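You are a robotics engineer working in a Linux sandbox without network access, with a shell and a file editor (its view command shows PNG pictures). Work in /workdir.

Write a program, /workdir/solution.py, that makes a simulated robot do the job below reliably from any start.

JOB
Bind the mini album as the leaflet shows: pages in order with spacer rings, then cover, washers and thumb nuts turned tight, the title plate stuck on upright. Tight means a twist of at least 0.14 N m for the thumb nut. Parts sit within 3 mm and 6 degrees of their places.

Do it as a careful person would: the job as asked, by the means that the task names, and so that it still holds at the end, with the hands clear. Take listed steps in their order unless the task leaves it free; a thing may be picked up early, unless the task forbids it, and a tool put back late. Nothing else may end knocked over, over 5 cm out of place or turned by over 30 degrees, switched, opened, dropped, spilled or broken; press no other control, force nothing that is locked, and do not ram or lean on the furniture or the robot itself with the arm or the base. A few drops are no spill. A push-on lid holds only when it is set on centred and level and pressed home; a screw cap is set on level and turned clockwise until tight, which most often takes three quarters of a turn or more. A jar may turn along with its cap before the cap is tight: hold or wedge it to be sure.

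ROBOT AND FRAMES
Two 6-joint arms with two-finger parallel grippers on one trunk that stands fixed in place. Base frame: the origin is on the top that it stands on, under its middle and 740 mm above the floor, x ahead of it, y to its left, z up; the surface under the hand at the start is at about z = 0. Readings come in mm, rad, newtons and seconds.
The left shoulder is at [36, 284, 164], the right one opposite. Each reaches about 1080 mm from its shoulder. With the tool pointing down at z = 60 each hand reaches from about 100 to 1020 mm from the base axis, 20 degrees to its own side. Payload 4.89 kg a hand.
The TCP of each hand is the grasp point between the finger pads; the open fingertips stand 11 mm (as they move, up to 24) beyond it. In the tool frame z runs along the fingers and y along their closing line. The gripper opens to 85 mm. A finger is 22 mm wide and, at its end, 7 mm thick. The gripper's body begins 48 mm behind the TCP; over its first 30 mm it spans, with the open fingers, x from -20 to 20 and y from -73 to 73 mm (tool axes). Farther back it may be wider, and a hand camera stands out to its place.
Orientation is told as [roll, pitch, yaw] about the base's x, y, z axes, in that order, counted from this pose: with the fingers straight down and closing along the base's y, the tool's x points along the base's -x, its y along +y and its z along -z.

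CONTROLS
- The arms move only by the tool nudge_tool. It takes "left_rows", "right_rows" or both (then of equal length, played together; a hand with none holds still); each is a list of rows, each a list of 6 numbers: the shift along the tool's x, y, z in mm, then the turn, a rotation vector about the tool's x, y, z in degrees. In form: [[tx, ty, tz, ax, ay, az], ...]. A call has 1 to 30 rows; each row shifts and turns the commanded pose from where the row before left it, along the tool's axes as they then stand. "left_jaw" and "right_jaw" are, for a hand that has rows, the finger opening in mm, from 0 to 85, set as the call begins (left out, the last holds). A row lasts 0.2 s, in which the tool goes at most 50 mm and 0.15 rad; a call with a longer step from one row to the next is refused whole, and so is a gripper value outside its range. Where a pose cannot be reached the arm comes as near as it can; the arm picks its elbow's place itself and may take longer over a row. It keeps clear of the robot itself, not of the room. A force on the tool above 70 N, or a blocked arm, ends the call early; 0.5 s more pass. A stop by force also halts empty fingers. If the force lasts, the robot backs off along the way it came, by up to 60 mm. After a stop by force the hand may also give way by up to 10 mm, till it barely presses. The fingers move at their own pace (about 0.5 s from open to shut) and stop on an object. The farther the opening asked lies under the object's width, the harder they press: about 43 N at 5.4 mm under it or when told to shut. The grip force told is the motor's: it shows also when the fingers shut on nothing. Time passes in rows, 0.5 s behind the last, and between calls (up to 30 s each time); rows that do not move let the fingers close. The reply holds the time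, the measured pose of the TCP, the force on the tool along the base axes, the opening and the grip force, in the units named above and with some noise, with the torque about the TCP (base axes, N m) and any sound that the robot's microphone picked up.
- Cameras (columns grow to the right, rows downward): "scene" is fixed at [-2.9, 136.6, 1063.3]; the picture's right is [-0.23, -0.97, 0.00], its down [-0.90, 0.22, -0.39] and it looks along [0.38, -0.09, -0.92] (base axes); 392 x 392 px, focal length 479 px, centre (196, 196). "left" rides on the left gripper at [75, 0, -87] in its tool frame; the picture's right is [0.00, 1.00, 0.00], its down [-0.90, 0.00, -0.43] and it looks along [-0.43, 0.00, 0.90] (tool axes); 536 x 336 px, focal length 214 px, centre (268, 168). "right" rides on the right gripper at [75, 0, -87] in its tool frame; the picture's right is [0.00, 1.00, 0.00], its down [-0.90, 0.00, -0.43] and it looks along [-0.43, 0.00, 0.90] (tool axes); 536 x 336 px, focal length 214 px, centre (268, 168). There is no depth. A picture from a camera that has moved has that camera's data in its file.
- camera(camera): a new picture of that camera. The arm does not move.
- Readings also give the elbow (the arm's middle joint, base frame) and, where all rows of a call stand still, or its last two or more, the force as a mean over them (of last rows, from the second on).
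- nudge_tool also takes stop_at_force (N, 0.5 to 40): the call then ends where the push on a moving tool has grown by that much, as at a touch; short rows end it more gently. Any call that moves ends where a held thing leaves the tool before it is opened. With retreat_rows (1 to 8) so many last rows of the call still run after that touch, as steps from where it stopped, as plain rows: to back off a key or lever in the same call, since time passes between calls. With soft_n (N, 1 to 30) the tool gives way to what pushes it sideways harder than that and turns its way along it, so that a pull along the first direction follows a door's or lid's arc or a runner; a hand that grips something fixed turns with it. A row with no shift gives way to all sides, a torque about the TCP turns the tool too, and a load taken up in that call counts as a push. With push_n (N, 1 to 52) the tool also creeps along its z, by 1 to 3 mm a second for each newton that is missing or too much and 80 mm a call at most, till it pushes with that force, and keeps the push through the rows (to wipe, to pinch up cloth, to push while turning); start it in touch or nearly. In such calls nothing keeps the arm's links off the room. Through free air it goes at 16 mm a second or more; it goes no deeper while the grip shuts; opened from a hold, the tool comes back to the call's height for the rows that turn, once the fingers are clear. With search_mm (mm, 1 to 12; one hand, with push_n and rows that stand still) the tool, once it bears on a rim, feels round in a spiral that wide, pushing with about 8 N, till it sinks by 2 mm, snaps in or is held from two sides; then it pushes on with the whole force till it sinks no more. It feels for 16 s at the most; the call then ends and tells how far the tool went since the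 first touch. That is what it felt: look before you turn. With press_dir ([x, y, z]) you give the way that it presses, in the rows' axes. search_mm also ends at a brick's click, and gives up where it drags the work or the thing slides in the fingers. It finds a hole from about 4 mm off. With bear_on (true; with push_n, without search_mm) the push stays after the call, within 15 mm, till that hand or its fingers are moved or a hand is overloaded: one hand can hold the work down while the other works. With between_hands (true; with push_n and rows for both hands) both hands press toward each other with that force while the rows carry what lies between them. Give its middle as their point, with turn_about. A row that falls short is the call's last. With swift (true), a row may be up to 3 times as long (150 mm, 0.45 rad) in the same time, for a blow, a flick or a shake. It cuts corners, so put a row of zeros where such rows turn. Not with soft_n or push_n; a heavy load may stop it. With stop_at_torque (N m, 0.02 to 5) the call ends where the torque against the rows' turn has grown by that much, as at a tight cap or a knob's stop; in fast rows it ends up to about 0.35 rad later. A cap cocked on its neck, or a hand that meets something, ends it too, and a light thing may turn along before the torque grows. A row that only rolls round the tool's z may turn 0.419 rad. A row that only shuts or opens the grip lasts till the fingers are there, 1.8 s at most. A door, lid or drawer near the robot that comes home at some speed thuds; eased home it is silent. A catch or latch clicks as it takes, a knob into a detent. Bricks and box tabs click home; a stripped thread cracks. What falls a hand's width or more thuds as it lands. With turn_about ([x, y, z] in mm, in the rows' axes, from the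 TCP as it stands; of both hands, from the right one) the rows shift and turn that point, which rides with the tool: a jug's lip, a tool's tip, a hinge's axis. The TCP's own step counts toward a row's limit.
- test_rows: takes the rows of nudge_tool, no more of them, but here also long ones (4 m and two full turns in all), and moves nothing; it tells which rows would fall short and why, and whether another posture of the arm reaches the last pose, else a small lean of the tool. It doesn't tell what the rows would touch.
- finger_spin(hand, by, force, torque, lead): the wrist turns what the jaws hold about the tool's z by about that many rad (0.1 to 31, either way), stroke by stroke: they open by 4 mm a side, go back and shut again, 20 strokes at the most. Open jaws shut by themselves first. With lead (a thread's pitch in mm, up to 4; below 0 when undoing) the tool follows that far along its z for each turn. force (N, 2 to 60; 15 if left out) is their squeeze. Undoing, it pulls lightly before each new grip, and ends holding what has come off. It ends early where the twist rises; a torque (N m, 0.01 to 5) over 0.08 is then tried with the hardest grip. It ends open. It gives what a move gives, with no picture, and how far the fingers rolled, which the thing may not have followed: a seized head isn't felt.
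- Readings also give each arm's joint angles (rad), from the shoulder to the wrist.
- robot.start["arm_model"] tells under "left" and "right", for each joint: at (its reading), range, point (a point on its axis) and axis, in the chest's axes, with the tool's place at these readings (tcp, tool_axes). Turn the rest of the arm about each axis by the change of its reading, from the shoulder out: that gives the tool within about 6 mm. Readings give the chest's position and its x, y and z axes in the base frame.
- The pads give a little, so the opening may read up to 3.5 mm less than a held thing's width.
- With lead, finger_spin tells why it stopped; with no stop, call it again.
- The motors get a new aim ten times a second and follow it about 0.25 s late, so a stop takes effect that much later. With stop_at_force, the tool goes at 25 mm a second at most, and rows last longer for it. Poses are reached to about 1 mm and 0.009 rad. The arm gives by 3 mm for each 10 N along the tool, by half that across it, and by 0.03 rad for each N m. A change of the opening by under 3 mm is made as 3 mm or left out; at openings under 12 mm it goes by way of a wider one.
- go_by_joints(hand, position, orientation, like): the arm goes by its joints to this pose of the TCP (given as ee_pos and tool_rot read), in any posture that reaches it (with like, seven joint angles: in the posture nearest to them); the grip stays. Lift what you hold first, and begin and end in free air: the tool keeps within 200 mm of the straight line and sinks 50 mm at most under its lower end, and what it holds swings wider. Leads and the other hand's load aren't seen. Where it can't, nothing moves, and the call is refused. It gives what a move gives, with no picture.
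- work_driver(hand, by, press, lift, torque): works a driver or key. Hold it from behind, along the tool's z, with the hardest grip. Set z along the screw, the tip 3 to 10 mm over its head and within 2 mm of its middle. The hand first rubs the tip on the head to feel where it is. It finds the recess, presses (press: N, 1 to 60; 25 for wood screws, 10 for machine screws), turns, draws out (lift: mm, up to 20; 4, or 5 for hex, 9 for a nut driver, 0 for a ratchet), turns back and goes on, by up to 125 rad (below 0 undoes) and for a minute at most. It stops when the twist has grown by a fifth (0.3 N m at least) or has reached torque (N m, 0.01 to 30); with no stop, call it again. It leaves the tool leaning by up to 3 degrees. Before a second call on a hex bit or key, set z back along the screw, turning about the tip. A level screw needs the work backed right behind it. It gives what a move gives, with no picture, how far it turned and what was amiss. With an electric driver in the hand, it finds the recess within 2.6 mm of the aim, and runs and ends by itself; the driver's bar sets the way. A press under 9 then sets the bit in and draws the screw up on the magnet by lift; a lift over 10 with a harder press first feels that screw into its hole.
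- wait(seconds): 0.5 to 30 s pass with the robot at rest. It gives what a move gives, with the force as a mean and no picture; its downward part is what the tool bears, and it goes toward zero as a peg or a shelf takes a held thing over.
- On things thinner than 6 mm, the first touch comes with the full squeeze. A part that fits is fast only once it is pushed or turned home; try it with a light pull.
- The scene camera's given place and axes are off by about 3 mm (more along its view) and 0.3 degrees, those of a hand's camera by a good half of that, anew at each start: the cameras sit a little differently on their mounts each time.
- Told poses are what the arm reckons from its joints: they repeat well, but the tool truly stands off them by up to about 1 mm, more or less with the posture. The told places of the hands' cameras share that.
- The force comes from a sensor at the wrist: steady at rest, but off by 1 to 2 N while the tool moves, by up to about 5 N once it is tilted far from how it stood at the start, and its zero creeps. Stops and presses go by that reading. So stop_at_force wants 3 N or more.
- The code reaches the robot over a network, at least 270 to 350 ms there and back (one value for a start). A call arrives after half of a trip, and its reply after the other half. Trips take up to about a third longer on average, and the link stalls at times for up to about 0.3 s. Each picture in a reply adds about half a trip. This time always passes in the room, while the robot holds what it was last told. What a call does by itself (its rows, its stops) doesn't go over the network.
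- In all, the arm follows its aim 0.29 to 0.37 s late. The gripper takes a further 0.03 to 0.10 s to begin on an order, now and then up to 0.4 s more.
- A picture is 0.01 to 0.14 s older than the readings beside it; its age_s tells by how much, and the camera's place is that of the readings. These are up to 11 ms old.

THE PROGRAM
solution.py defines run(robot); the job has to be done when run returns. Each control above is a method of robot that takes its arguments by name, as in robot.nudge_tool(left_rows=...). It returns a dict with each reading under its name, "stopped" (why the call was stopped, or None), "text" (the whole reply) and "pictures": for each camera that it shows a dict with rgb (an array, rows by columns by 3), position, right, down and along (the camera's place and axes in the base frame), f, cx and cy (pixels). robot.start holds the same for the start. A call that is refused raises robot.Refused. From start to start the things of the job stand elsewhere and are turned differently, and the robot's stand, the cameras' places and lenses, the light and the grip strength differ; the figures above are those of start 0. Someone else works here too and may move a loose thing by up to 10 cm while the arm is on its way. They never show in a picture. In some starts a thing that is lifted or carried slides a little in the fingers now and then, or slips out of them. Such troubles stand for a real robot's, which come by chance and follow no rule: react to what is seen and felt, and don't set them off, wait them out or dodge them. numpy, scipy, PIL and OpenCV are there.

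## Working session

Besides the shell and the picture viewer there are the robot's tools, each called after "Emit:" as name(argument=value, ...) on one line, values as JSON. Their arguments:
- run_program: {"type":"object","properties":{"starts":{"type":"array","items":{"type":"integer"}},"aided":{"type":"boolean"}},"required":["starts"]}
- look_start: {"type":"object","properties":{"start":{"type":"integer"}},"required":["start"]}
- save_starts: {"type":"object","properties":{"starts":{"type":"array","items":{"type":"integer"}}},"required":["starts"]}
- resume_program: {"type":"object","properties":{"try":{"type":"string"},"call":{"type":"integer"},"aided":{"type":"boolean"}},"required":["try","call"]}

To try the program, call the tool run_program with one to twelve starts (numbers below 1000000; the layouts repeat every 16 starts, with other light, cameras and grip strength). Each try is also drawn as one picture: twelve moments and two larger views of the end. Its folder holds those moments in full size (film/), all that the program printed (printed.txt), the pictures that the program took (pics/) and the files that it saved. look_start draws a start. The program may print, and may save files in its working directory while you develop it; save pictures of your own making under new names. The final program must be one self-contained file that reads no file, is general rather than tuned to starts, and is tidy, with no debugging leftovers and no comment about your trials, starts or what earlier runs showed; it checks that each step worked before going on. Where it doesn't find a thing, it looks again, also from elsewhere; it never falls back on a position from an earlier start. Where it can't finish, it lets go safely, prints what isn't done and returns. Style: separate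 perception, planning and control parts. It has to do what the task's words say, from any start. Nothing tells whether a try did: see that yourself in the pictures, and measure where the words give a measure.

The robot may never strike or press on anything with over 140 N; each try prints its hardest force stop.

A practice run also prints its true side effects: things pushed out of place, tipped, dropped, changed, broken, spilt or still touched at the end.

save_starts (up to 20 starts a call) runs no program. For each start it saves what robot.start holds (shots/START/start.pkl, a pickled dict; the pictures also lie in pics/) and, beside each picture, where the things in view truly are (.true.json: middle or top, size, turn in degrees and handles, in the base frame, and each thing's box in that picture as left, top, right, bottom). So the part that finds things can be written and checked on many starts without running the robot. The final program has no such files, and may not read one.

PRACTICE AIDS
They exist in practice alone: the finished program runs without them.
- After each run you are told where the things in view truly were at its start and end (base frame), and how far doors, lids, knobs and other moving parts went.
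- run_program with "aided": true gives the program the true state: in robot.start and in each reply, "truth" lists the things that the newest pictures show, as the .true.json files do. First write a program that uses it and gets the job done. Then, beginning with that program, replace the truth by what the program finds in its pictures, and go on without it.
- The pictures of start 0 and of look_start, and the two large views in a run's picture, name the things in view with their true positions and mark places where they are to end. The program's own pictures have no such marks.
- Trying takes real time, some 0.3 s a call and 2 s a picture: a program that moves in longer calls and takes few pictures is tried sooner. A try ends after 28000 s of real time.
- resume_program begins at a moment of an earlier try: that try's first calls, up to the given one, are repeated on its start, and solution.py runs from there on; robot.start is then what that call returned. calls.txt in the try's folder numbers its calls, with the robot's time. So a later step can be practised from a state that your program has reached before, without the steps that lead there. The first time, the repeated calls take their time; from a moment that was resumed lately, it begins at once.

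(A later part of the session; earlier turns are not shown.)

View /workdir/view/scene_b.png

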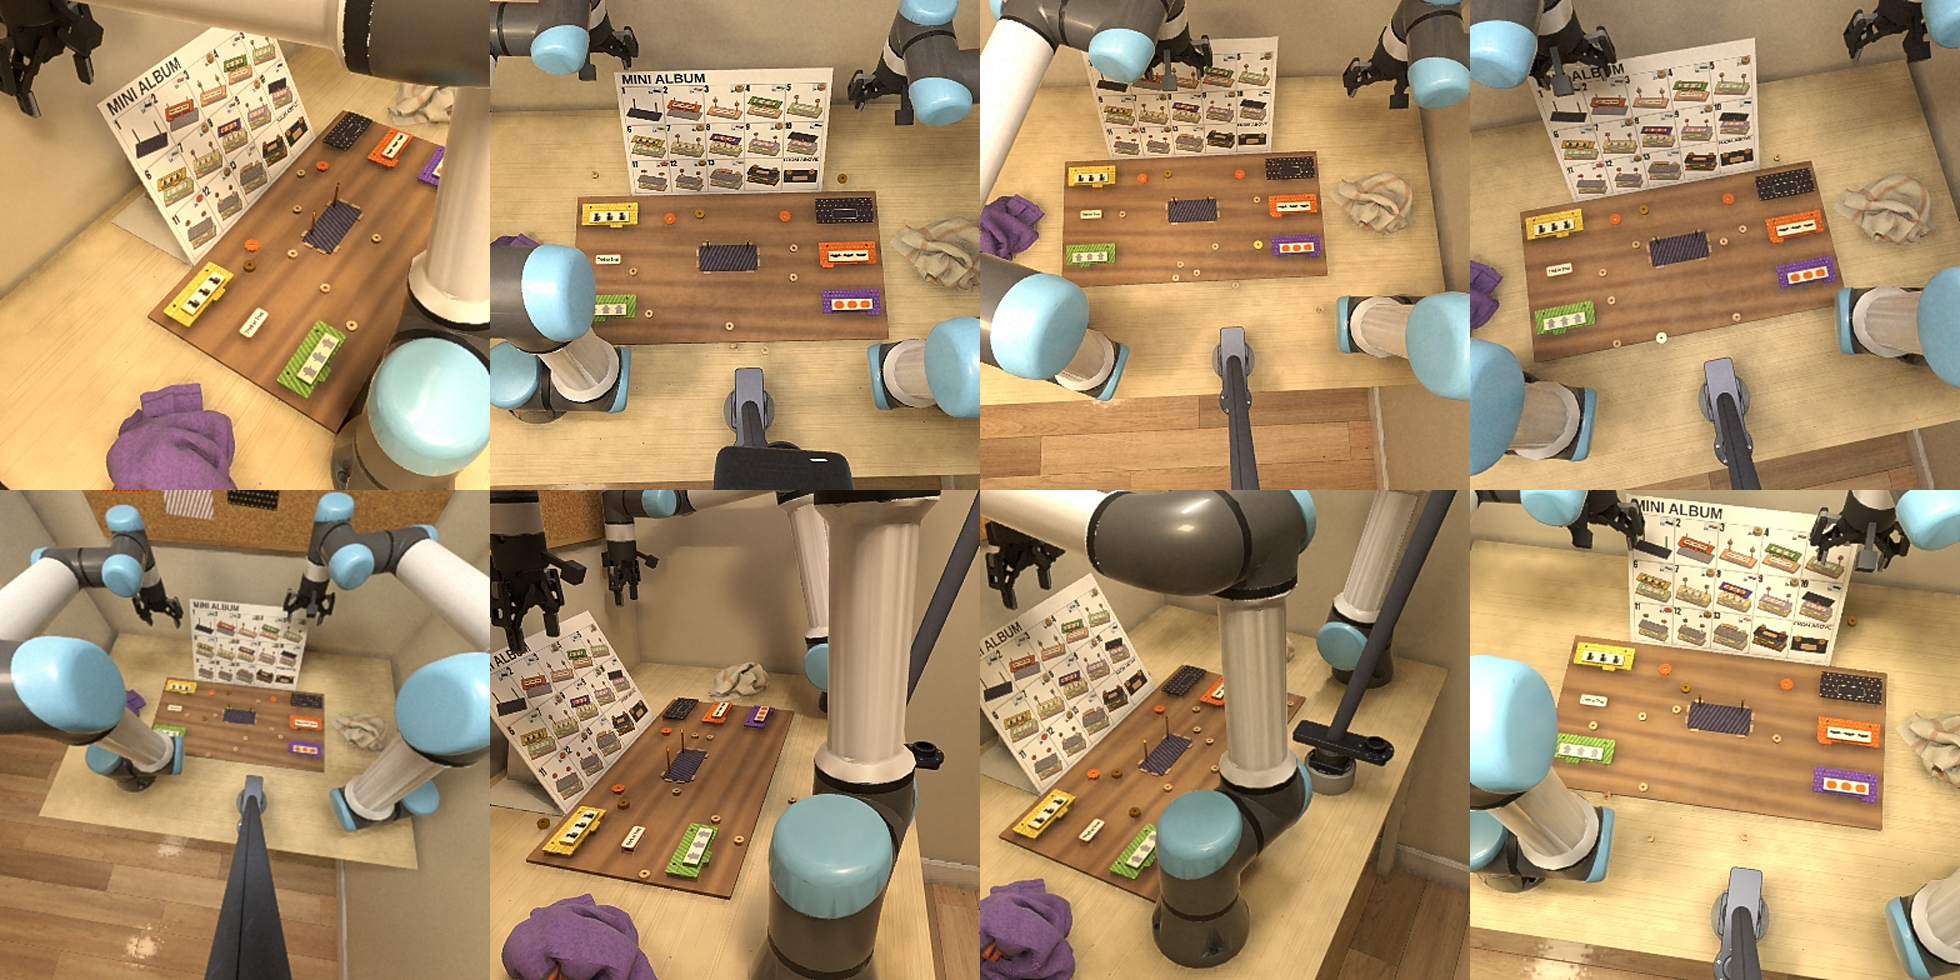

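```bash
cd /workdir; python3 -c "
import json,pickle,numpy as np
seen=set()
for i in range(16):
    T={}
    for c in ['scene','left','right']:
        for t in json.load(open(f'shots/{i}/pics/000_{c}.true.json'))['things']:
            T[(t['name'],tuple(t.get('centre',t.get('top',[0,0,0]))))]=t
            key=(t['name'],tuple(sorted(t)))
            if key not in seen: seen.add(key); print('NEW',t)
    d=pickle.load(open(f'shots/{i}/start.pkl','rb'))
    print('==',i,'L',d['left_ee_pos'],'R',d['right_ee_pos'])
    by={}
    for (n,c),t in sorted(T.items()):
        by.setdefault(n,[]).append((*[int(x) for x in c],)+((int(t.get('tilt',0)),) if t.get('tilt',0) else ()))
    for n in by:
        if 'page' in n or 'washer' in n or 'plate' in n: continue
        print('   ',n.split()[-1],by[n])
"
```

```text
NEW {'name': 'album page', 'centre': [370.0, -170.0, 21.0], 'size': [120.0, 56.0, 11.0], 'yaw': -90.0, 'tilt': 0, 'foot_top_z': [16.0, 27.0], 'box': [258, 185, 312, 217]}
NEW {'name': 'spacer ring', 'centre': [471.0, 23.0, 12.0], 'size': [16.0, 16.0, 8.0], 'yaw': -134.0, 'tilt': 0, 'foot_top_z': [8.0, 16.0], 'box': [193, 178, 200, 185]}
NEW {'name': 'album front cover', 'centre': [471.0, -170.0, 18.0], 'size': [124.0, 57.0, 4.0], 'yaw': -90.0, 'tilt': 0, 'foot_top_z': [16.0, 20.0], 'box': [246, 149, 301, 180]}
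NEW {'name': 'title plate', 'centre': [370.0, 340.0, 19.0], 'size': [54.0, 22.0, 6.0], 'yaw': -90.0, 'tilt': 0, 'foot_top_z': [16.0, 22.0], 'box': [58, 242, 83, 256]}
NEW {'name': 'flower washer', 'centre': [460.0, 210.0, 18.0], 'size': [24.0, 24.0, 3.0], 'yaw': -90.0, 'tilt': 0, 'foot_top_z': [16.0, 19.0], 'box': [115, 196, 126, 206]}
NEW {'name': 'spacer ring', 'centre': [281.0, 208.0, 12.0], 'size': [16.0, 16.0, 8.0], 'yaw': 68.0, 'tilt': 0, 'foot_top_z': [8.0, 16.0]}
NEW {'name': 'album page', 'centre': [265.0, 340.0, 21.0], 'size': [120.0, 56.0, 11.0], 'yaw': -90.0, 'tilt': 0, 'foot_top_z': [16.0, 27.0]}
NEW {'name': 'title plate', 'centre': [370.0, 340.0, 19.0], 'size': [54.0, 22.0, 6.0], 'yaw': -90.0, 'tilt': 0, 'foot_top_z': [16.0, 22.0]}
NEW {'name': 'flower washer', 'centre': [460.0, 210.0, 18.0], 'size': [24.0, 24.0, 3.0], 'yaw': -90.0, 'tilt': 0, 'foot_top_z': [16.0, 19.0]}
== 0 L [523.5, 201.9, 284.0] R [486.2, -280.3, 312.8]
    cover [(471, -170, 18)]
    ring [(135, 12, 4), (175, -5, 4), (200, -140, 12), (281, 208, 12), (340, -26, 12), (388, 233, 12), (471, 23, 12), (575, 354, 4)]
== 1 L [607.0, 275.4, 322.9] R [519.4, -211.8, 274.0]
    cover [(471, -170, 18)]
    ring [(116, 177, 4), (158, -25, 4), (194, -242, 12), (265, 83, 12), (334, -73, 12), (362, 205, 12), (401, -25, 12), (555, 414, 4)]
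NEW {'name': 'thumb nut', 'centre': [393.0, 248.0, 14.0], 'size': [20.0, 20.0, 12.0], 'yaw': -95.0, 'tilt': 0, 'foot_top_z': [8.0, 20.0], 'box': [153, 188, 162, 196]}
NEW {'name': 'album front cover', 'centre': [421.0, -170.0, 18.0], 'size': [124.0, 57.0, 4.0], 'yaw': -90.0, 'tilt': 0, 'foot_top_z': [16.0, 20.0]}
NEW {'name': 'thumb nut', 'centre': [393.0, 248.0, 14.0], 'size': [20.0, 20.0, 12.0], 'yaw': -95.0, 'tilt': 0, 'foot_top_z': [8.0, 20.0]}
== 2 L [561.7, 361.8, 296.7] R [549.2, -114.1, 319.1]
    cover [(421, -170, 18)]
    ring [(56, 158, 4), (142, 93, 12), (208, -84, 12), (215, 170, 12), (217, 39, 12), (309, 286, 12), (360, -8, 12)]
    nut [(393, 248, 14)]
== 3 L [510.4, 233.7, 244.0] R [532.7, -175.7, 319.0]
    cover [(421, -220, 18)]
    ring [(88, 112, 4), (93, -49, 4), (112, 153, 4), (167, -4, 12), (224, -9, 12), (267, -189, 12), (288, -107, 12), (308, 206, 12)]
== 4 L [553.4, 91.0, 350.8] R [516.1, -432.6, 313.4]
    cover [(471, -270, 18)]
    ring [(158, 101, 4), (224, 144, 12), (229, -180, 12), (234, 34, 12), (249, -11, 12), (307, -47, 12), (385, 91, 12), (414, 169, 12)]
== 5 L [582.0, 356.5, 320.0] R [557.2, -70.3, 343.6]
    cover [(421, -170, 18)]
    ring [(132, 219, 8, 34), (147, 98, 12), (157, -136, 12), (183, -72, 12), (259, 184, 12), (267, 297, 12), (295, 219, 12)]
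    nut [(420, 145, 14)]
NEW {'name': 'album leaflet', 'centre': [616.0, 35.0, 133.0], 'size': [420.0, 193.0, 265.0], 'yaw': -90.0, 'tilt': 0, 'foot_top_z': [0.0, 265.0], 'box': [95, 55, 233, 150]}
NEW {'name': 'cotton napkin', 'centre': [354.0, -438.0, 23.0], 'corners': [[308.0, -385.0, 10.0], [314.0, -535.0, 1.0], [449.0, -481.0, 11.0], [401.0, -316.0, 1.0]], 'top_z': 73.0, 'own_corners': [[360.0, -448.0, 1.0], [314.0, -535.0, 1.0], [379.0, -464.0, 1.0], [401.0, -316.0, 1.0]], 'lies_open': 0.21, 'box': [273, 142, 335, 185]}
NEW {'name': 'album back cover', 'centre': [370.0, 35.0, 40.0], 'size': [124.0, 57.0, 64.0], 'yaw': -90.0, 'tilt': 0, 'foot_top_z': [8.0, 72.0], 'box': [163, 169, 198, 190]}
NEW {'name': 'album project board', 'centre': [355.0, 35.0, 8.0], 'size': [660.0, 330.0, 16.0], 'yaw': -90.0, 'tilt': 0, 'foot_top_z': [0.0, 16.0], 'box': [88, 132, 278, 242]}
NEW {'name': 'cotton napkin', 'centre': [354.0, -438.0, 23.0], 'corners': [[308.0, -385.0, 10.0], [314.0, -535.0, 1.0], [449.0, -481.0, 11.0], [401.0, -316.0, 1.0]], 'top_z': 73.0, 'own_corners': [[360.0, -448.0, 1.0], [314.0, -535.0, 1.0], [379.0, -464.0, 1.0], [401.0, -316.0, 1.0]], 'lies_open': 0.21}
NEW {'name': 'album back cover', 'centre': [370.0, 35.0, 40.0], 'size': [124.0, 57.0, 64.0], 'yaw': -90.0, 'tilt': 0, 'foot_top_z': [8.0, 72.0]}
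== 6 L [622.9, 206.8, 297.5] R [511.7, -231.0, 305.8]
    cover [(370, 35, 40)]
    cover [(471, -220, 18)]
    leaflet [(616, 35, 133)]
    board [(355, 35, 8)]
    napkin [(354, -438, 23)]
    ring [(393, 121, 12), (424, -37, 12)]
    nut [(470, 95, 14)]
== 7 L [593.9, 166.6, 322.4] R [498.5, -258.0, 250.3]
    cover [(471, -270, 18)]
    ring [(198, -89, 12), (280, -105, 12), (282, -13, 12), (289, -66, 12), (327, 339, 4), (341, 84, 12), (414, 250, 12), (426, 340, 4)]
== 8 L [617.8, 349.0, 318.0] R [533.0, -175.0, 269.2]
    cover [(421, -170, 18)]
    leaflet [(566, 85, 133)]
    ring [(197, 258, 12), (242, 73, 12), (264, 218, 12), (344, 185, 12), (392, 88, 12), (436, -1, 12)]
    nut [(389, 249, 14)]
== 9 L [605.1, 259.5, 321.5] R [501.7, -250.6, 336.0]
    cover [(421, -220, 18)]
    ring [(121, -37, 4), (202, 202, 12), (273, -102, 12), (294, 237, 12), (338, -106, 12), (523, 329, 4)]
    nut [(420, 95, 14), (500, -223, 6)]
== 10 L [554.6, 89.5, 330.1] R [522.4, -304.9, 293.3]
    cover [(370, 85, 40)]
    cover [(471, -170, 18)]
    leaflet [(616, 85, 133)]
    board [(355, 85, 8)]
    napkin [(354, -388, 23)]
    ring [(390, -80, 12)]
    nut [(273, -76, 14), (470, 145, 14)]
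== 11 L [541.8, 145.0, 347.2] R [514.2, -366.2, 328.5]
    cover [(421, -220, 18)]
    ring [(153, -57, 12), (236, 192, 12), (298, 202, 12), (317, -62, 12), (337, -108, 12), (346, 124, 12), (492, -221, 4)]
    nut [(420, 95, 14)]
NEW {'name': 'purple t-shirt', 'centre': [283.0, 579.0, 32.0], 'corners': [[182.0, 630.0, 4.0], [330.0, 462.0, 8.0], [382.0, 535.0, 2.0], [212.0, 679.0, 4.0]], 'top_z': 111.0, 'own_corners': [[204.0, 575.0, 1.0], [276.0, 583.0, 1.0], [332.0, 481.0, 1.0], [228.0, 656.0, 1.0]], 'lies_open': 0.2, 'neck': [367.0, 557.0, 5.0], 'box': [101, 159, 117, 182]}
NEW {'name': 'purple t-shirt', 'centre': [283.0, 579.0, 32.0], 'corners': [[182.0, 630.0, 4.0], [330.0, 462.0, 8.0], [382.0, 535.0, 2.0], [212.0, 679.0, 4.0]], 'top_z': 111.0, 'own_corners': [[204.0, 575.0, 1.0], [276.0, 583.0, 1.0], [332.0, 481.0, 1.0], [228.0, 656.0, 1.0]], 'lies_open': 0.2, 'neck': [367.0, 557.0, 5.0]}
== 12 L [511.8, 360.1, 253.1] R [552.3, -98.8, 280.2]
    cover [(320, 85, 40)]
    cover [(421, -170, 18)]
    leaflet [(566, 85, 133)]
    board [(305, 85, 8)]
    t-shirt [(283, 579, 32)]
    ring [(395, 20, 12)]
    nut [(420, 145, 14)]
== 13 L [536.5, 163.7, 317.6] R [674.4, -440.3, 248.7]
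    cover [(471, -270, 18)]
    ring [(139, 52, 4), (205, 198, 12), (257, 153, 12), (322, 308, 12), (352, 88, 12), (390, -140, 12)]
    nut [(429, 153, 14), (544, 228, 6)]
== 14 L [537.6, 160.1, 351.0] R [473.1, -300.7, 280.0]
    cover [(421, -170, 18)]
    leaflet [(566, 85, 133)]
    ring [(207, 86, 12), (258, 11, 12), (262, 176, 12), (301, -13, 12), (339, -80, 12), (526, -171, 4)]
    nut [(280, 264, 14), (371, 187, 14)]
== 15 L [580.5, 317.4, 249.1] R [551.1, -102.5, 306.1]
    cover [(471, -170, 18)]
    ring [(117, 181, 4), (144, 7, 4), (185, 276, 8, 47), (209, 210, 12), (319, 331, 12), (342, -32, 12), (352, 238, 12), (376, 173, 12)]
```

```bash
mkdir -p /workdir/dev && cd /workdir && cat > dev/base.py <<'EOF'
import numpy as np, pickle, time
from scipy.spatial.transform import Rotation as Rot
R0=np.diag([-1.,1.,-1.])
def rmat(rpy): return Rot.from_euler('xyz',rpy).as_matrix()@R0
def rdeg(r,p,y): return rmat(np.radians([r,p,y]))
class Arm:
    def __init__(s,robot,side):
        s.r=robot;s.side=side;s.last=robot.start
        s.p=np.array(robot.start[side+'_ee_pos'],float);s.R=rmat(robot.start[side+'_tool_rot'])
    def rows(s,p,R,step=45,ang=0.13):
        p=np.array(p,float)
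        rv=Rot.from_matrix(s.R.T@R).as_rotvec()
        n=int(max(1,np.ceil(np.linalg.norm(p-s.p)/step),np.ceil(np.linalg.norm(rv)/ang)))
        rows=[];Rc=s.R
        for i in range(n):
            rows.append([*map(float,Rc.T@(p-s.p)/n),*map(float,np.degrees(rv/n))])
            Rc=Rc@Rot.from_rotvec(rv/n).as_matrix()
        return rows
    def go(s,p,R=None,jaw=None,step=45,still=0,**kw):
        R=s.R if R is None else R
        rows=s.rows(p,R,step)+[[0]*6]*still
        for i in range(0,len(rows),30):
            a={s.side+'_rows':rows[i:i+30]}
            if jaw is not None:a[s.side+'_jaw']=jaw
            t=time.time()
            s.last=s.r.nudge_tool(**a,**kw)
        s.p=np.array(p,float);s.R=R
        o=s.last
        print(s.side,'go',np.round(p,1),'->',o[s.side+'_ee_pos'],o[s.side+'_tool_rot'],'F',o[s.side+'_ft_force'],'w',o[s.side+'_gripper_width'],o[s.side+'_grip_force'],o['stopped'],list(o.get('pictures',{})),'t',o['time_s'])
        return o
    def shot(s,name):
        o=s.r.camera(camera=s.side)
        pickle.dump(o,open(name+'.pkl','wb'))
        return o
EOF
cat dev/base.py > solution.py; cat >> solution.py <<'EOF'
def run(robot):
    L=Arm(robot,'left');Rr=Arm(robot,'right')
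    def camgo(a,cam,R,**k): return a.go(np.array(cam)-R@np.array([75,0,-87.]),R,still=2,**k)
    o=L.go([400,200,280],rdeg(0,0,0)); print(o['text'])
    # leaflet: face on
    R=rdeg(0,-28,0)
    n=np.array([-0.81,0,0.59])
    for k,(x,y,z) in enumerate([(650,200,180),(650,85,180),(650,-30,180),(590,-30,96),(590,85,96),(590,200,96)]):
        camgo(L,np.array([x,y,z])+n*175,R); o=L.shot(f'leaf{k}')
    print(o['text'])
    L.go([380,200,200],rdeg(0,0,0))
    for k,(p,yaw) in enumerate([((390,85,110),0),((390,85,110),90),((340,85,90),0),((470,340,70),0),((370,340,60),0),((460,210,50),0),((470,145,50),0),((388,233,50),0),((370,-170,70),0),((470,-170,70),0),((265,-170,70),0)]):
        if k==8: Rr.go([486,-500,350]); L.go([400,100,200])
        L.go([p[0],p[1],130],rdeg(0,0,yaw))
        L.go(p,still=2);L.shot(f'part{k}')
        L.go([p[0],p[1],130])
EOF
```

```text
(no output)
```

Emit:
run_program(starts=[0], aided=true)

```text
start 0: the program ran to its end; ended at 84 s after 60 calls; force stops 0; side effects: none; picture: runs/002_start0/film.png
truly, at the start (base frame, mm): album page middle [370.0, -170.0, 21.0], turned -90.0 degrees; spacer ring middle [471.0, 23.0, 12.0], turned -134.0 degrees; spacer ring middle [281.0, 208.0, 12.0], turned 68.0 degrees; album page middle [265.0, 340.0, 21.0], turned -90.0 degrees; spacer ring middle [175.0, -5.0, 4.0], turned -117.0 degrees; spacer ring middle [135.0, 12.0, 4.0], turned -107.0 degrees; album page middle [470.0, 340.0, 21.0], turned -90.0 degrees; spacer ring middle [388.0, 233.0, 12.0], turned 178.0 degrees; spacer ring middle [340.0, -26.0, 12.0], turned -156.0 degrees; album page middle [265.0, -170.0, 21.0], turned -90.0 degrees; spacer ring middle [575.0, 354.0, 4.0], turned -108.0 degrees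; spacer ring middle [200.0, -140.0, 12.0], turned -157.0 degrees; album front cover middle [471.0, -170.0, 18.0], turned -90.0 degrees; title plate middle [370.0, 340.0, 19.0], turned -90.0 degrees; flower washer middle [460.0, 210.0, 18.0], turned -90.0 degrees; flower washer middle [460.0, -40.0, 18.0], turned -90.0 degrees
truly, at the end (base frame, mm): album page middle [370.0, -170.0, 21.0], turned -90.0 degrees; spacer ring middle [471.0, 23.0, 12.0], turned -134.0 degrees; spacer ring middle [281.0, 208.0, 12.0], turned 68.0 degrees; spacer ring middle [175.0, -5.0, 4.0], turned -117.0 degrees; spacer ring middle [135.0, 12.0, 4.0], turned -107.0 degrees; album page middle [470.0, 340.0, 21.0], turned -90.0 degrees; spacer ring middle [340.0, -26.0, 12.0], turned -156.0 degrees; album page middle [265.0, -170.0, 21.0], turned -90.0 degrees; spacer ring middle [575.0, 354.0, 4.0], turned -108.0 degrees; spacer ring middle [200.0, -140.0, 12.0], turned -157.0 degrees; album front cover middle [471.0, -170.0, 18.0], turned -90.0 degrees; flower washer middle [460.0, 210.0, 18.0], turned -90.0 degrees; flower washer middle [460.0, -40.0, 18.0], turned -90.0 degrees; thumb nut middle [470.0, 145.0, 14.0], turned -90.0 degrees; cotton napkin middle [354.0, -388.0, 23.0], its own corners [[360.0, -398.0, 1.0], [314.0, -485.0, 1.0], [379.0, -414.0, 1.0], [401.0, -266.0, 1.0]], 21% lying open; album project board middle [355.0, 85.0, 8.0], turned -90.0 degrees
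ne [] t 45.6
left go [370 340 130] -> [369.9, 340.2, 129.8] [0.0, 0.0, 0.0] F [-0.2, -0.4, -0.1] w 85.0 0.1 None [] t 47.5
left go [460 210 130] -> [460.1, 209.6, 130.0] [0.003, 0.002, 0.0] F [0.1, -0.2, 0.4] w 85.0 0.0 None [] t 49.2
left go [460 210  50] -> [459.7, 210.0, 50.5] [0.0, 0.0, 0.0] F [0.1, -0.3, 0.7] w 85.0 0.1 None [] t 51.0
left go [460 210 130] -> [459.9, 209.8, 130.2] [0.0, -0.002, 0.0] F [0.1, 0.1, -0.1] w 85.0 0.0 None [] t 52.7
left go [470 145 130] -> [469.6, 144.8, 129.8] [0.003, 0.002, 0.0] F [0.3, 0.0, 0.1] w 85.0 0.0 None [] t 54.1
left go [470 145  50] -> [470.3, 144.9, 50.2] [0.0, 0.002, 0.0] F [0.2, -0.1, 1.1] w 85.0 0.0 None [] t 55.8
left go [470 145 130] -> [470.3, 144.9, 130.4] [-0.002, 0.0, 0.0] F [0.0, -0.4, -0.1] w 85.0 0.0 None [] t 57.6
left go [388 233 130] -> [388.2, 232.6, 130.3] [-0.003, -0.002, 0.0] F [0.1, -0.6, 0.2] w 85.0 0.1 None [] t 59.2
left go [388 233  50] -> [388.0, 232.6, 50.1] [0.0, 0.002, 0.0] F [0.3, -0.3, 1.0] w 85.0 0.0 None [] t 60.9
left go [388 233 130] -> [387.9, 232.9, 129.8] [0.0, 0.0, 0.0] F [0.3, -0.2, -0.2] w 85.0 0.2 None [] t 62.7
right go [ 486 -500  350] -> [485.4, -369.3, 330.1] [0.007, 0.0, 0.011] F [-0.1, 0.3, -0.2] w 85.0 0.0 stopped in row 5 (right hand): the arm was blocked (forearm on something outside); the commanded pose is now the measured one [] t 65.1
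left go [400 100 200] -> [400.1, 99.7, 200.4] [0.003, 0.0, 0.0] F [0.6, 0.2, -0.4] w 85.0 0.0 None [] t 66.9
left go [ 370 -170  130] -> [369.4, -170.7, 130.2] [0.003, 0.002, 0.0] F [-0.2, -0.1, 0.3] w 85.0 0.0 None [] t 69.2
left go [ 370 -170   70] -> [369.7, -170.4, 70.6] [0.0, 0.002, 0.0] F [0.2, 0.1, 0.6] w 85.0 0.0 None [] t 71.0
left go [ 370 -170  130] -> [369.7, -170.1, 130.5] [-0.002, 0.0, 0.0] F [0.3, -0.1, 0.1] w 85.0 0.0 None [] t 72.8
left go [ 470 -170  130] -> [470.0, -170.1, 130.5] [0.0, 0.003, 0.0] F [-0.2, 0.0, -0.2] w 85.0 0.0 None [] t 74.3
left go [ 470 -170   70] -> [469.8, -170.0, 70.5] [0.0, 0.002, 0.0] F [0.2, -0.3, 0.3] w 85.0 0.1 None [] t 76.1
left go [ 470 -170  130] -> [470.1, -170.3, 130.9] [-0.002, 0.0, 0.0] F [0.2, -0.3, -0.1] w 85.0 0.0 None [] t 77.9
left go [ 265 -170  130] -> [264.6, -170.7, 130.5] [-0.002, -0.002, 0.0] F [0.3, -0.3, 0.2] w 85.0 0.0 None [] t 79.8
left go [ 265 -170   70] -> [265.3, -170.0, 70.4] [0.0, 0.002, 0.0] F [0.1, -0.5, 0.3] w 85.0 0.0 None [] t 81.5
left go [ 265 -170  130] -> [265.6, -170.6, 130.7] [-0.002, 0.0, 0.0] F [0.1, -0.1, -0.3] w 85.0 0.0 None [] t 83.3
```

```bash
cd /workdir; ls runs/002_start0 runs/002_start0/*/ | head -80; head -60 runs/002_start0/printed.txt; head -5 runs/002_start0/calls.txt
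```

```text
runs/002_start0:
calls.txt
film
film.png
leaf0.pkl
leaf1.pkl
leaf2.pkl
leaf3.pkl
leaf4.pkl
leaf5.pkl
part0.pkl
part1.pkl
part10.pkl
part2.pkl
part3.pkl
part4.pkl
part5.pkl
part6.pkl
part7.pkl
part8.pkl
part9.pkl
pics
printed.txt
solution.py

runs/002_start0/film/:
00_0s.png
01_6s.png
02_18s.png
03_27s.png
04_33s.png
05_44s.png
06_49s.png
07_61s.png
08_67s.png
09_73s.png
10_83s.png
11_84s.png

runs/002_start0/pics/:
000_left.json
000_left.png
000_right.json
000_right.png
000_scene.json
000_scene.png
003_left.json
003_left.png
006_left.json
006_left.png
008_left.json
008_left.png
010_left.json
010_left.png
013_left.json
013_left.png
015_left.json
015_left.png
020_left.json
020_left.png
025_left.json
025_left.png
030_left.json
030_left.png
035_left.json
035_left.png
040_left.json
040_left.png
045_left.json
045_left.png
050_left.json
050_left.png
055_left.json
055_left.png
062_left.json
062_left.png
067_left.json
067_left.png
072_left.json
072_left.png
left go [400 200 280] -> [399.9, 199.8, 280.3] [0.0, -0.003, 0.0] F [0.7, -0.1, 0.9] w 85.0 0.0 None [] t 1.4
time_s: 1.4
left_ee_pos: [399.9, 199.8, 280.3]
left_tool_rot: [0.0, -0.003, 0.0]
left_ft_force: [0.7, -0.1, 0.9]
left_torque: [0.04, 0.11, 0.0]
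left_gripper_width: 85.0
left_grip_force: 0.0
left_joint angles: [0.237, -0.255, 0.0, 1.962, 1.71, 1.571, 0.239]
left_elbow: [-46.0, 438.1, 575.1]
right_ee_pos: [486.1, -280.3, 312.7]
right_tool_rot: [0.0, 0.002, 0.0]
right_ft_force: [0.3, 0.1, -0.2]
right_torque: [-0.02, 0.05, 0.0]
right_gripper_width: 85.0
right_grip_force: 0.1
right_joint angles: [0.014, -0.148, 0.0, 1.794, 1.644, 1.571, 0.012]
right_elbow: [-2.8, -414.0, 584.1]
left joints allow a turn about the tool's z of: [3.142, -2.793]
chest position: [0.0, 0.1, 163.8]
chest axes: [[1.0, 0.0001, 0.0], [-0.0001, 1.0, 0.0], [0.0, 0.0, 1.0]]
left go [615.3 200.  241.6] -> [615.0, 200.2, 241.6] [-0.002, -0.488, 0.0] F [1.2, -0.3, 0.3] w 85.0 0.0 None [] t 3.8
left go [615.3  85.  241.6] -> [615.4, 85.4, 241.9] [-0.002, -0.488, 0.002] F [1.8, 0.3, 0.2] w 85.0 0.1 None [] t 6.2
left go [615.3 -30.  241.6] -> [615.6, -29.8, 241.5] [-0.002, -0.488, 0.0] F [1.8, 0.2, -0.1] w 85.0 0.1 None [] t 8.7
left go [555.3 -30.  157.6] -> [555.4, -29.3, 157.7] [-0.002, -0.488, 0.0] F [2.1, -0.4, 0.3] w 85.0 0.0 None [] t 11.0
left go [555.3  85.  157.6] -> [555.5, 85.2, 158.0] [-0.002, -0.488, 0.002] F [2.1, -1.0, 0.2] w 85.0 0.0 None [] t 13.5
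left go [555.3 200.  157.6] -> [554.9, 200.1, 157.8] [-0.002, -0.488, 0.002] F [2.2, -0.6, 0.2] w 85.0 0.0 None [] t 15.9
taken
left go [380 200 200] -> [379.5, 200.3, 200.1] [0.002, -0.005, -0.002] F [0.4, -0.4, 0.5] w 85.0 0.1 None [] t 18.3
left go [390  85 130] -> [389.8, 85.2, 130.3] [0.007, 0.0, -0.002] F [0.0, 0.0, 0.2] w 85.0 0.0 None [] t 19.9
left go [390  85 110] -> [390.0, 84.9, 110.0] [0.002, -0.002, -0.002] F [0.2, -0.3, 0.9] w 85.0 0.0 None [] t 21.4
left go [390  85 130] -> [389.7, 85.0, 130.7] [0.002, -0.002, -0.002] F [0.1, 0.0, -0.2] w 85.0 0.0 None [] t 23.0
left go [390  85 130] -> [389.7, 85.0, 130.4] [0.004, -0.002, 1.571] F [0.1, 0.0, 0.5] w 85.0 0.0 None [] t 26.6
left go [390  85 110] -> [390.0, 84.8, 109.8] [0.004, -0.002, 1.569] F [0.4, 0.0, 0.6] w 85.0 0.0 None [] t 28.1
left go [390  85 130] -> [389.8, 84.8, 130.1] [0.002, 0.0, 1.569] F [0.1, -0.1, -0.3] w 85.0 0.0 None [] t 29.8
left go [340  85 130] -> [339.9, 85.4, 130.1] [-0.003, -0.001, -0.002] F [0.6, -0.3, 0.2] w 85.0 0.1 None [] t 33.3
left go [340  85  90] -> [339.9, 85.4, 90.5] [-0.003, -0.001, 0.0] F [0.1, -0.1, 0.8] w 85.0 0.1 None [] t 34.9
left go [340  85 130] -> [339.2, 85.5, 129.9] [-0.003, -0.001, 0.0] F [0.0, -0.1, 0.1] w 85.0 0.1 None [] t 36.4
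left go [470 340 130] -> [469.6, 340.2, 130.5] [-0.007, 0.0, 0.0] F [0.0, -0.4, 0.6] w 85.0 0.1 None [] t 38.8
left go [470 340  70] -> [470.0, 340.0, 70.4] [-0.003, -0.002, 0.0] F [0.1, -0.1, 1.0] w 85.0 0.0 None [] t 40.5
left go [470 340 130] -> [469.8, 340.1, 130.4] [-0.003, -0.004, 0.0] F [0.3, 0.0, -0.5] w 85.0 0.1 None [] t 42.4
left go [370 340 130] -> [369.6, 340.2, 129.9] [-0.003, -0.004, 0.0] F [0.4, -0.4, 0.4] w 85.0 0.0 None [] t 43.9
left go [370 340  60] -> [369.8, 340.2, 60.3] [-0.003, -0.002, 0.0] F [0.3, 0.0, 1.0] w 85.0 0.1 None [] t 45.6
left go [370 340 130] -> [369.9, 340.2, 129.8] [0.0, 0.0, 0.0] F [-0.2, -0.4, -0.1] w 85.0 0.1 None [] t 47.5
left go [460 210 130] -> [460.1, 209.6, 130.0] [0.003, 0.002, 0.0] F [0.1, -0.2, 0.4] w 85.0 0.0 None [] t 49.2
left go [460 210  50] -> [459.7, 210.0, 50.5] [0.0, 0.0, 0.0] F [0.1, -0.3, 0.7] w 85.0 0.1 None [] t 51.0
left go [460 210 130] -> [459.9, 209.8, 130.2] [0.0, -0.002, 0.0] F [0.1, 0.1, -0.1] w 85.0 0.0 None [] t 52.7
left go [470 145 130] -> [469.6, 144.8, 129.8] [0.003, 0.002, 0.0] F [0.3, 0.0, 0.1] w 85.0 0.0 None [] t 54.1
left go [470 145  50] -> [470.3, 144.9, 50.2] [0.0, 0.002, 0.0] F [0.2, -0.1, 1.1] w 85.0 0.0 None [] t 55.8
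left go [470 145 130] -> [470.3, 144.9, 130.4] [-0.002, 0.0, 0.0] F [0.0, -0.4, -0.1] w 85.0 0.0 None [] t 57.6
left go [388 233 130] -> [388.2, 232.6, 130.3] [-0.003, -0.002, 0.0] F [0.1, -0.6, 0.2] w 85.0 0.1 None [] t 59.2
left go [388 233  50] -> [388.0, 232.6, 50.1] [0.0, 0.002, 0.0] F [0.3, -0.3, 1.0] w 85.0 0.0 None [] t 60.9
left go [388 233 130] -> [387.9, 232.9, 129.8] [0.0, 0.0, 0.0] F [0.3, -0.2, -0.2] w 85.0 0.2 None [] t 62.7
right go [ 486 -500  350] -> [485.4, -369.3, 330.1] [0.007, 0.0, 0.011] F [-0.1, 0.3, -0.2] w 85.0 0.0 stopped in row 5 (right hand): the arm was blocked (forearm on something outside); the commanded pose is now the measured one [] t 65.1
left go [400 100 200] -> [400.1, 99.7, 200.4] [0.003, 0.0, 0.0] F [0.6, 0.2, -0.4] w 85.0 0.0 None [] t 66.9
left go [ 370 -170  130] -> [369.4, -170.7, 130.2] [0.003, 0.002, 0.0] F [-0.2, -0.1, 0.3] w 85.0 0.0 None [] t 69.2
left go [ 370 -170   70] -> [369.7, -170.4, 70.6] [0.0, 0.002, 0.0] F [0.2, 0.1, 0.6] w 85.0 0.0 None [] t 71.0
left go [ 370 -170  130] -> [369.7, -170.1, 130.5] [-0.002, 0.0, 0.0] F [0.3, -0.1, 0.1] w 85.0 0.0 None [] t 72.8
left go [ 470 -170  130] -> [470.0, -170.1, 130.5] [0.0, 0.003, 0.0] F [-0.2, 0.0, -0.2] w 85.0 0.0 None [] t 74.3
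left go [ 470 -170   70] -> [469.8, -170.0, 70.5] [0.0, 0.002, 0.0] F [0.2, -0.3, 0.3] w 85.0 0.1 None [] t 76.1
1 1.4 s nudge_tool
2 3.8 s nudge_tool
3 4.1 s camera
4 6.2 s nudge_tool
5 6.5 s camera
```

View /workdir/runs/002_start0/film.png

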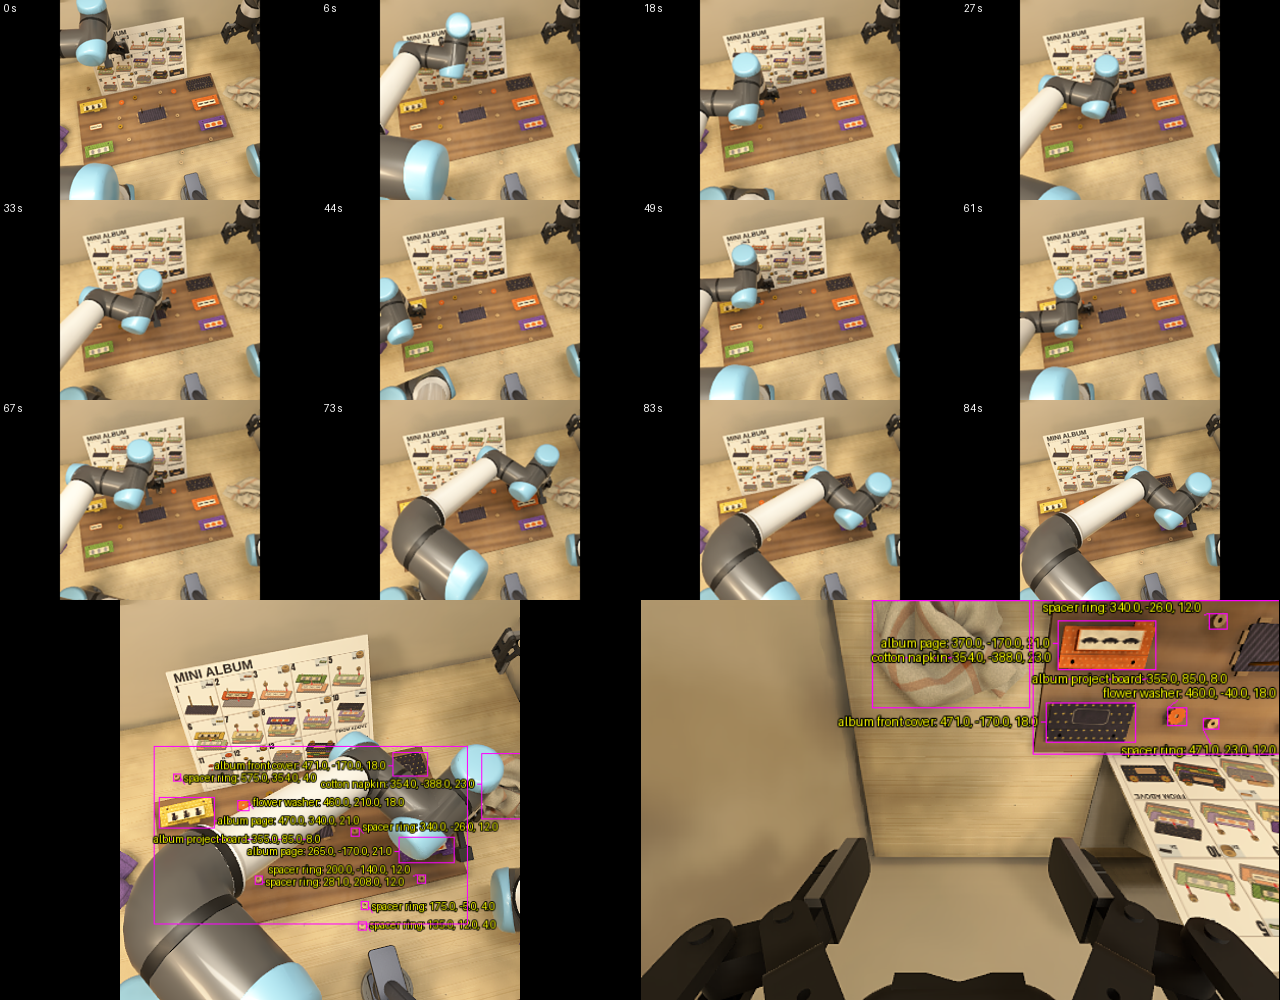

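```bash
cd /workdir; cat > dev/mont.py <<'EOF'
import cv2,numpy as np,sys
def mont(ims,cols,out,scale=1):
    ims=[cv2.resize(i,None,fx=scale,fy=scale,interpolation=cv2.INTER_CUBIC) for i in ims]
    h=max(i.shape[0] for i in ims);w=max(i.shape[1] for i in ims)
    ims=[cv2.copyMakeBorder(i,0,h-i.shape[0],0,w-i.shape[1],0) for i in ims]
    while len(ims)%cols: ims.append(np.zeros_like(ims[0]))
    cv2.imwrite(out,np.vstack([np.hstack(ims[i:i+cols]) for i in range(0,len(ims),cols)]))
EOF
python3 -c "
import sys;sys.path.insert(0,'dev')
from mont import *
f=lambda n:cv2.imread(f'runs/002_start0/pics/{n:03d}_left.png')[::-1,::-1]
mont([f(n)[40:,60:476] for n in (3,8,15,10)],2,'view/a.png',2.3)
"
```

```text
(no output)
```

View /workdir/view/a.png

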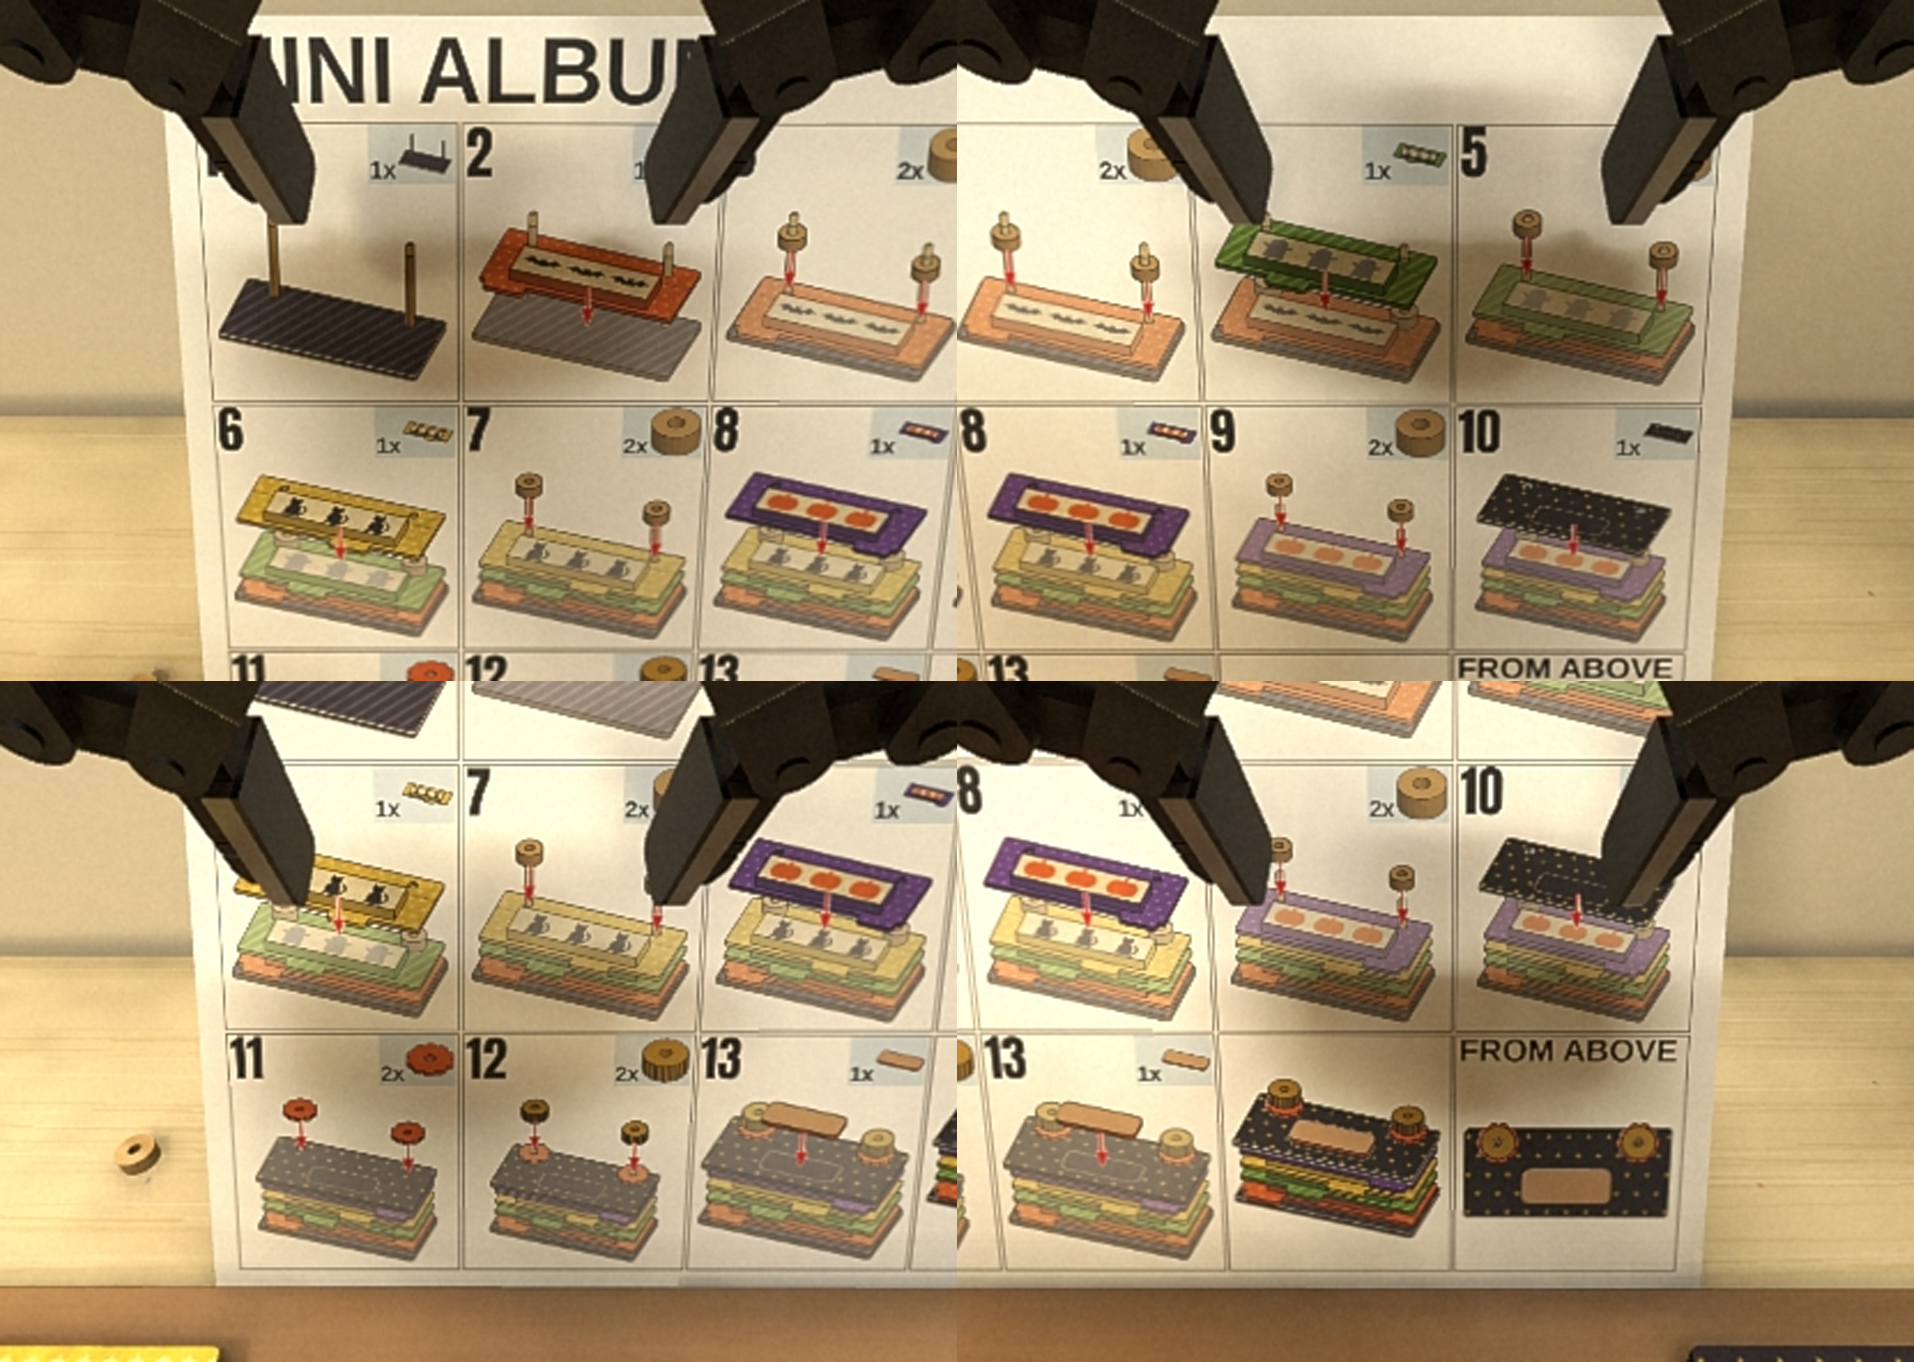

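```bash
cd /workdir; python3 -c "
import sys;sys.path.insert(0,'dev')
from mont import *
f=lambda n:cv2.imread(f'runs/002_start0/pics/{n:03d}_left.png')[::-1,::-1]
mont([f(n)[70:290,108:428] for n in (20,25,30,35,40,45,50,55,67)],3,'view/a.png',2)
"
```

```text
(no output)
```

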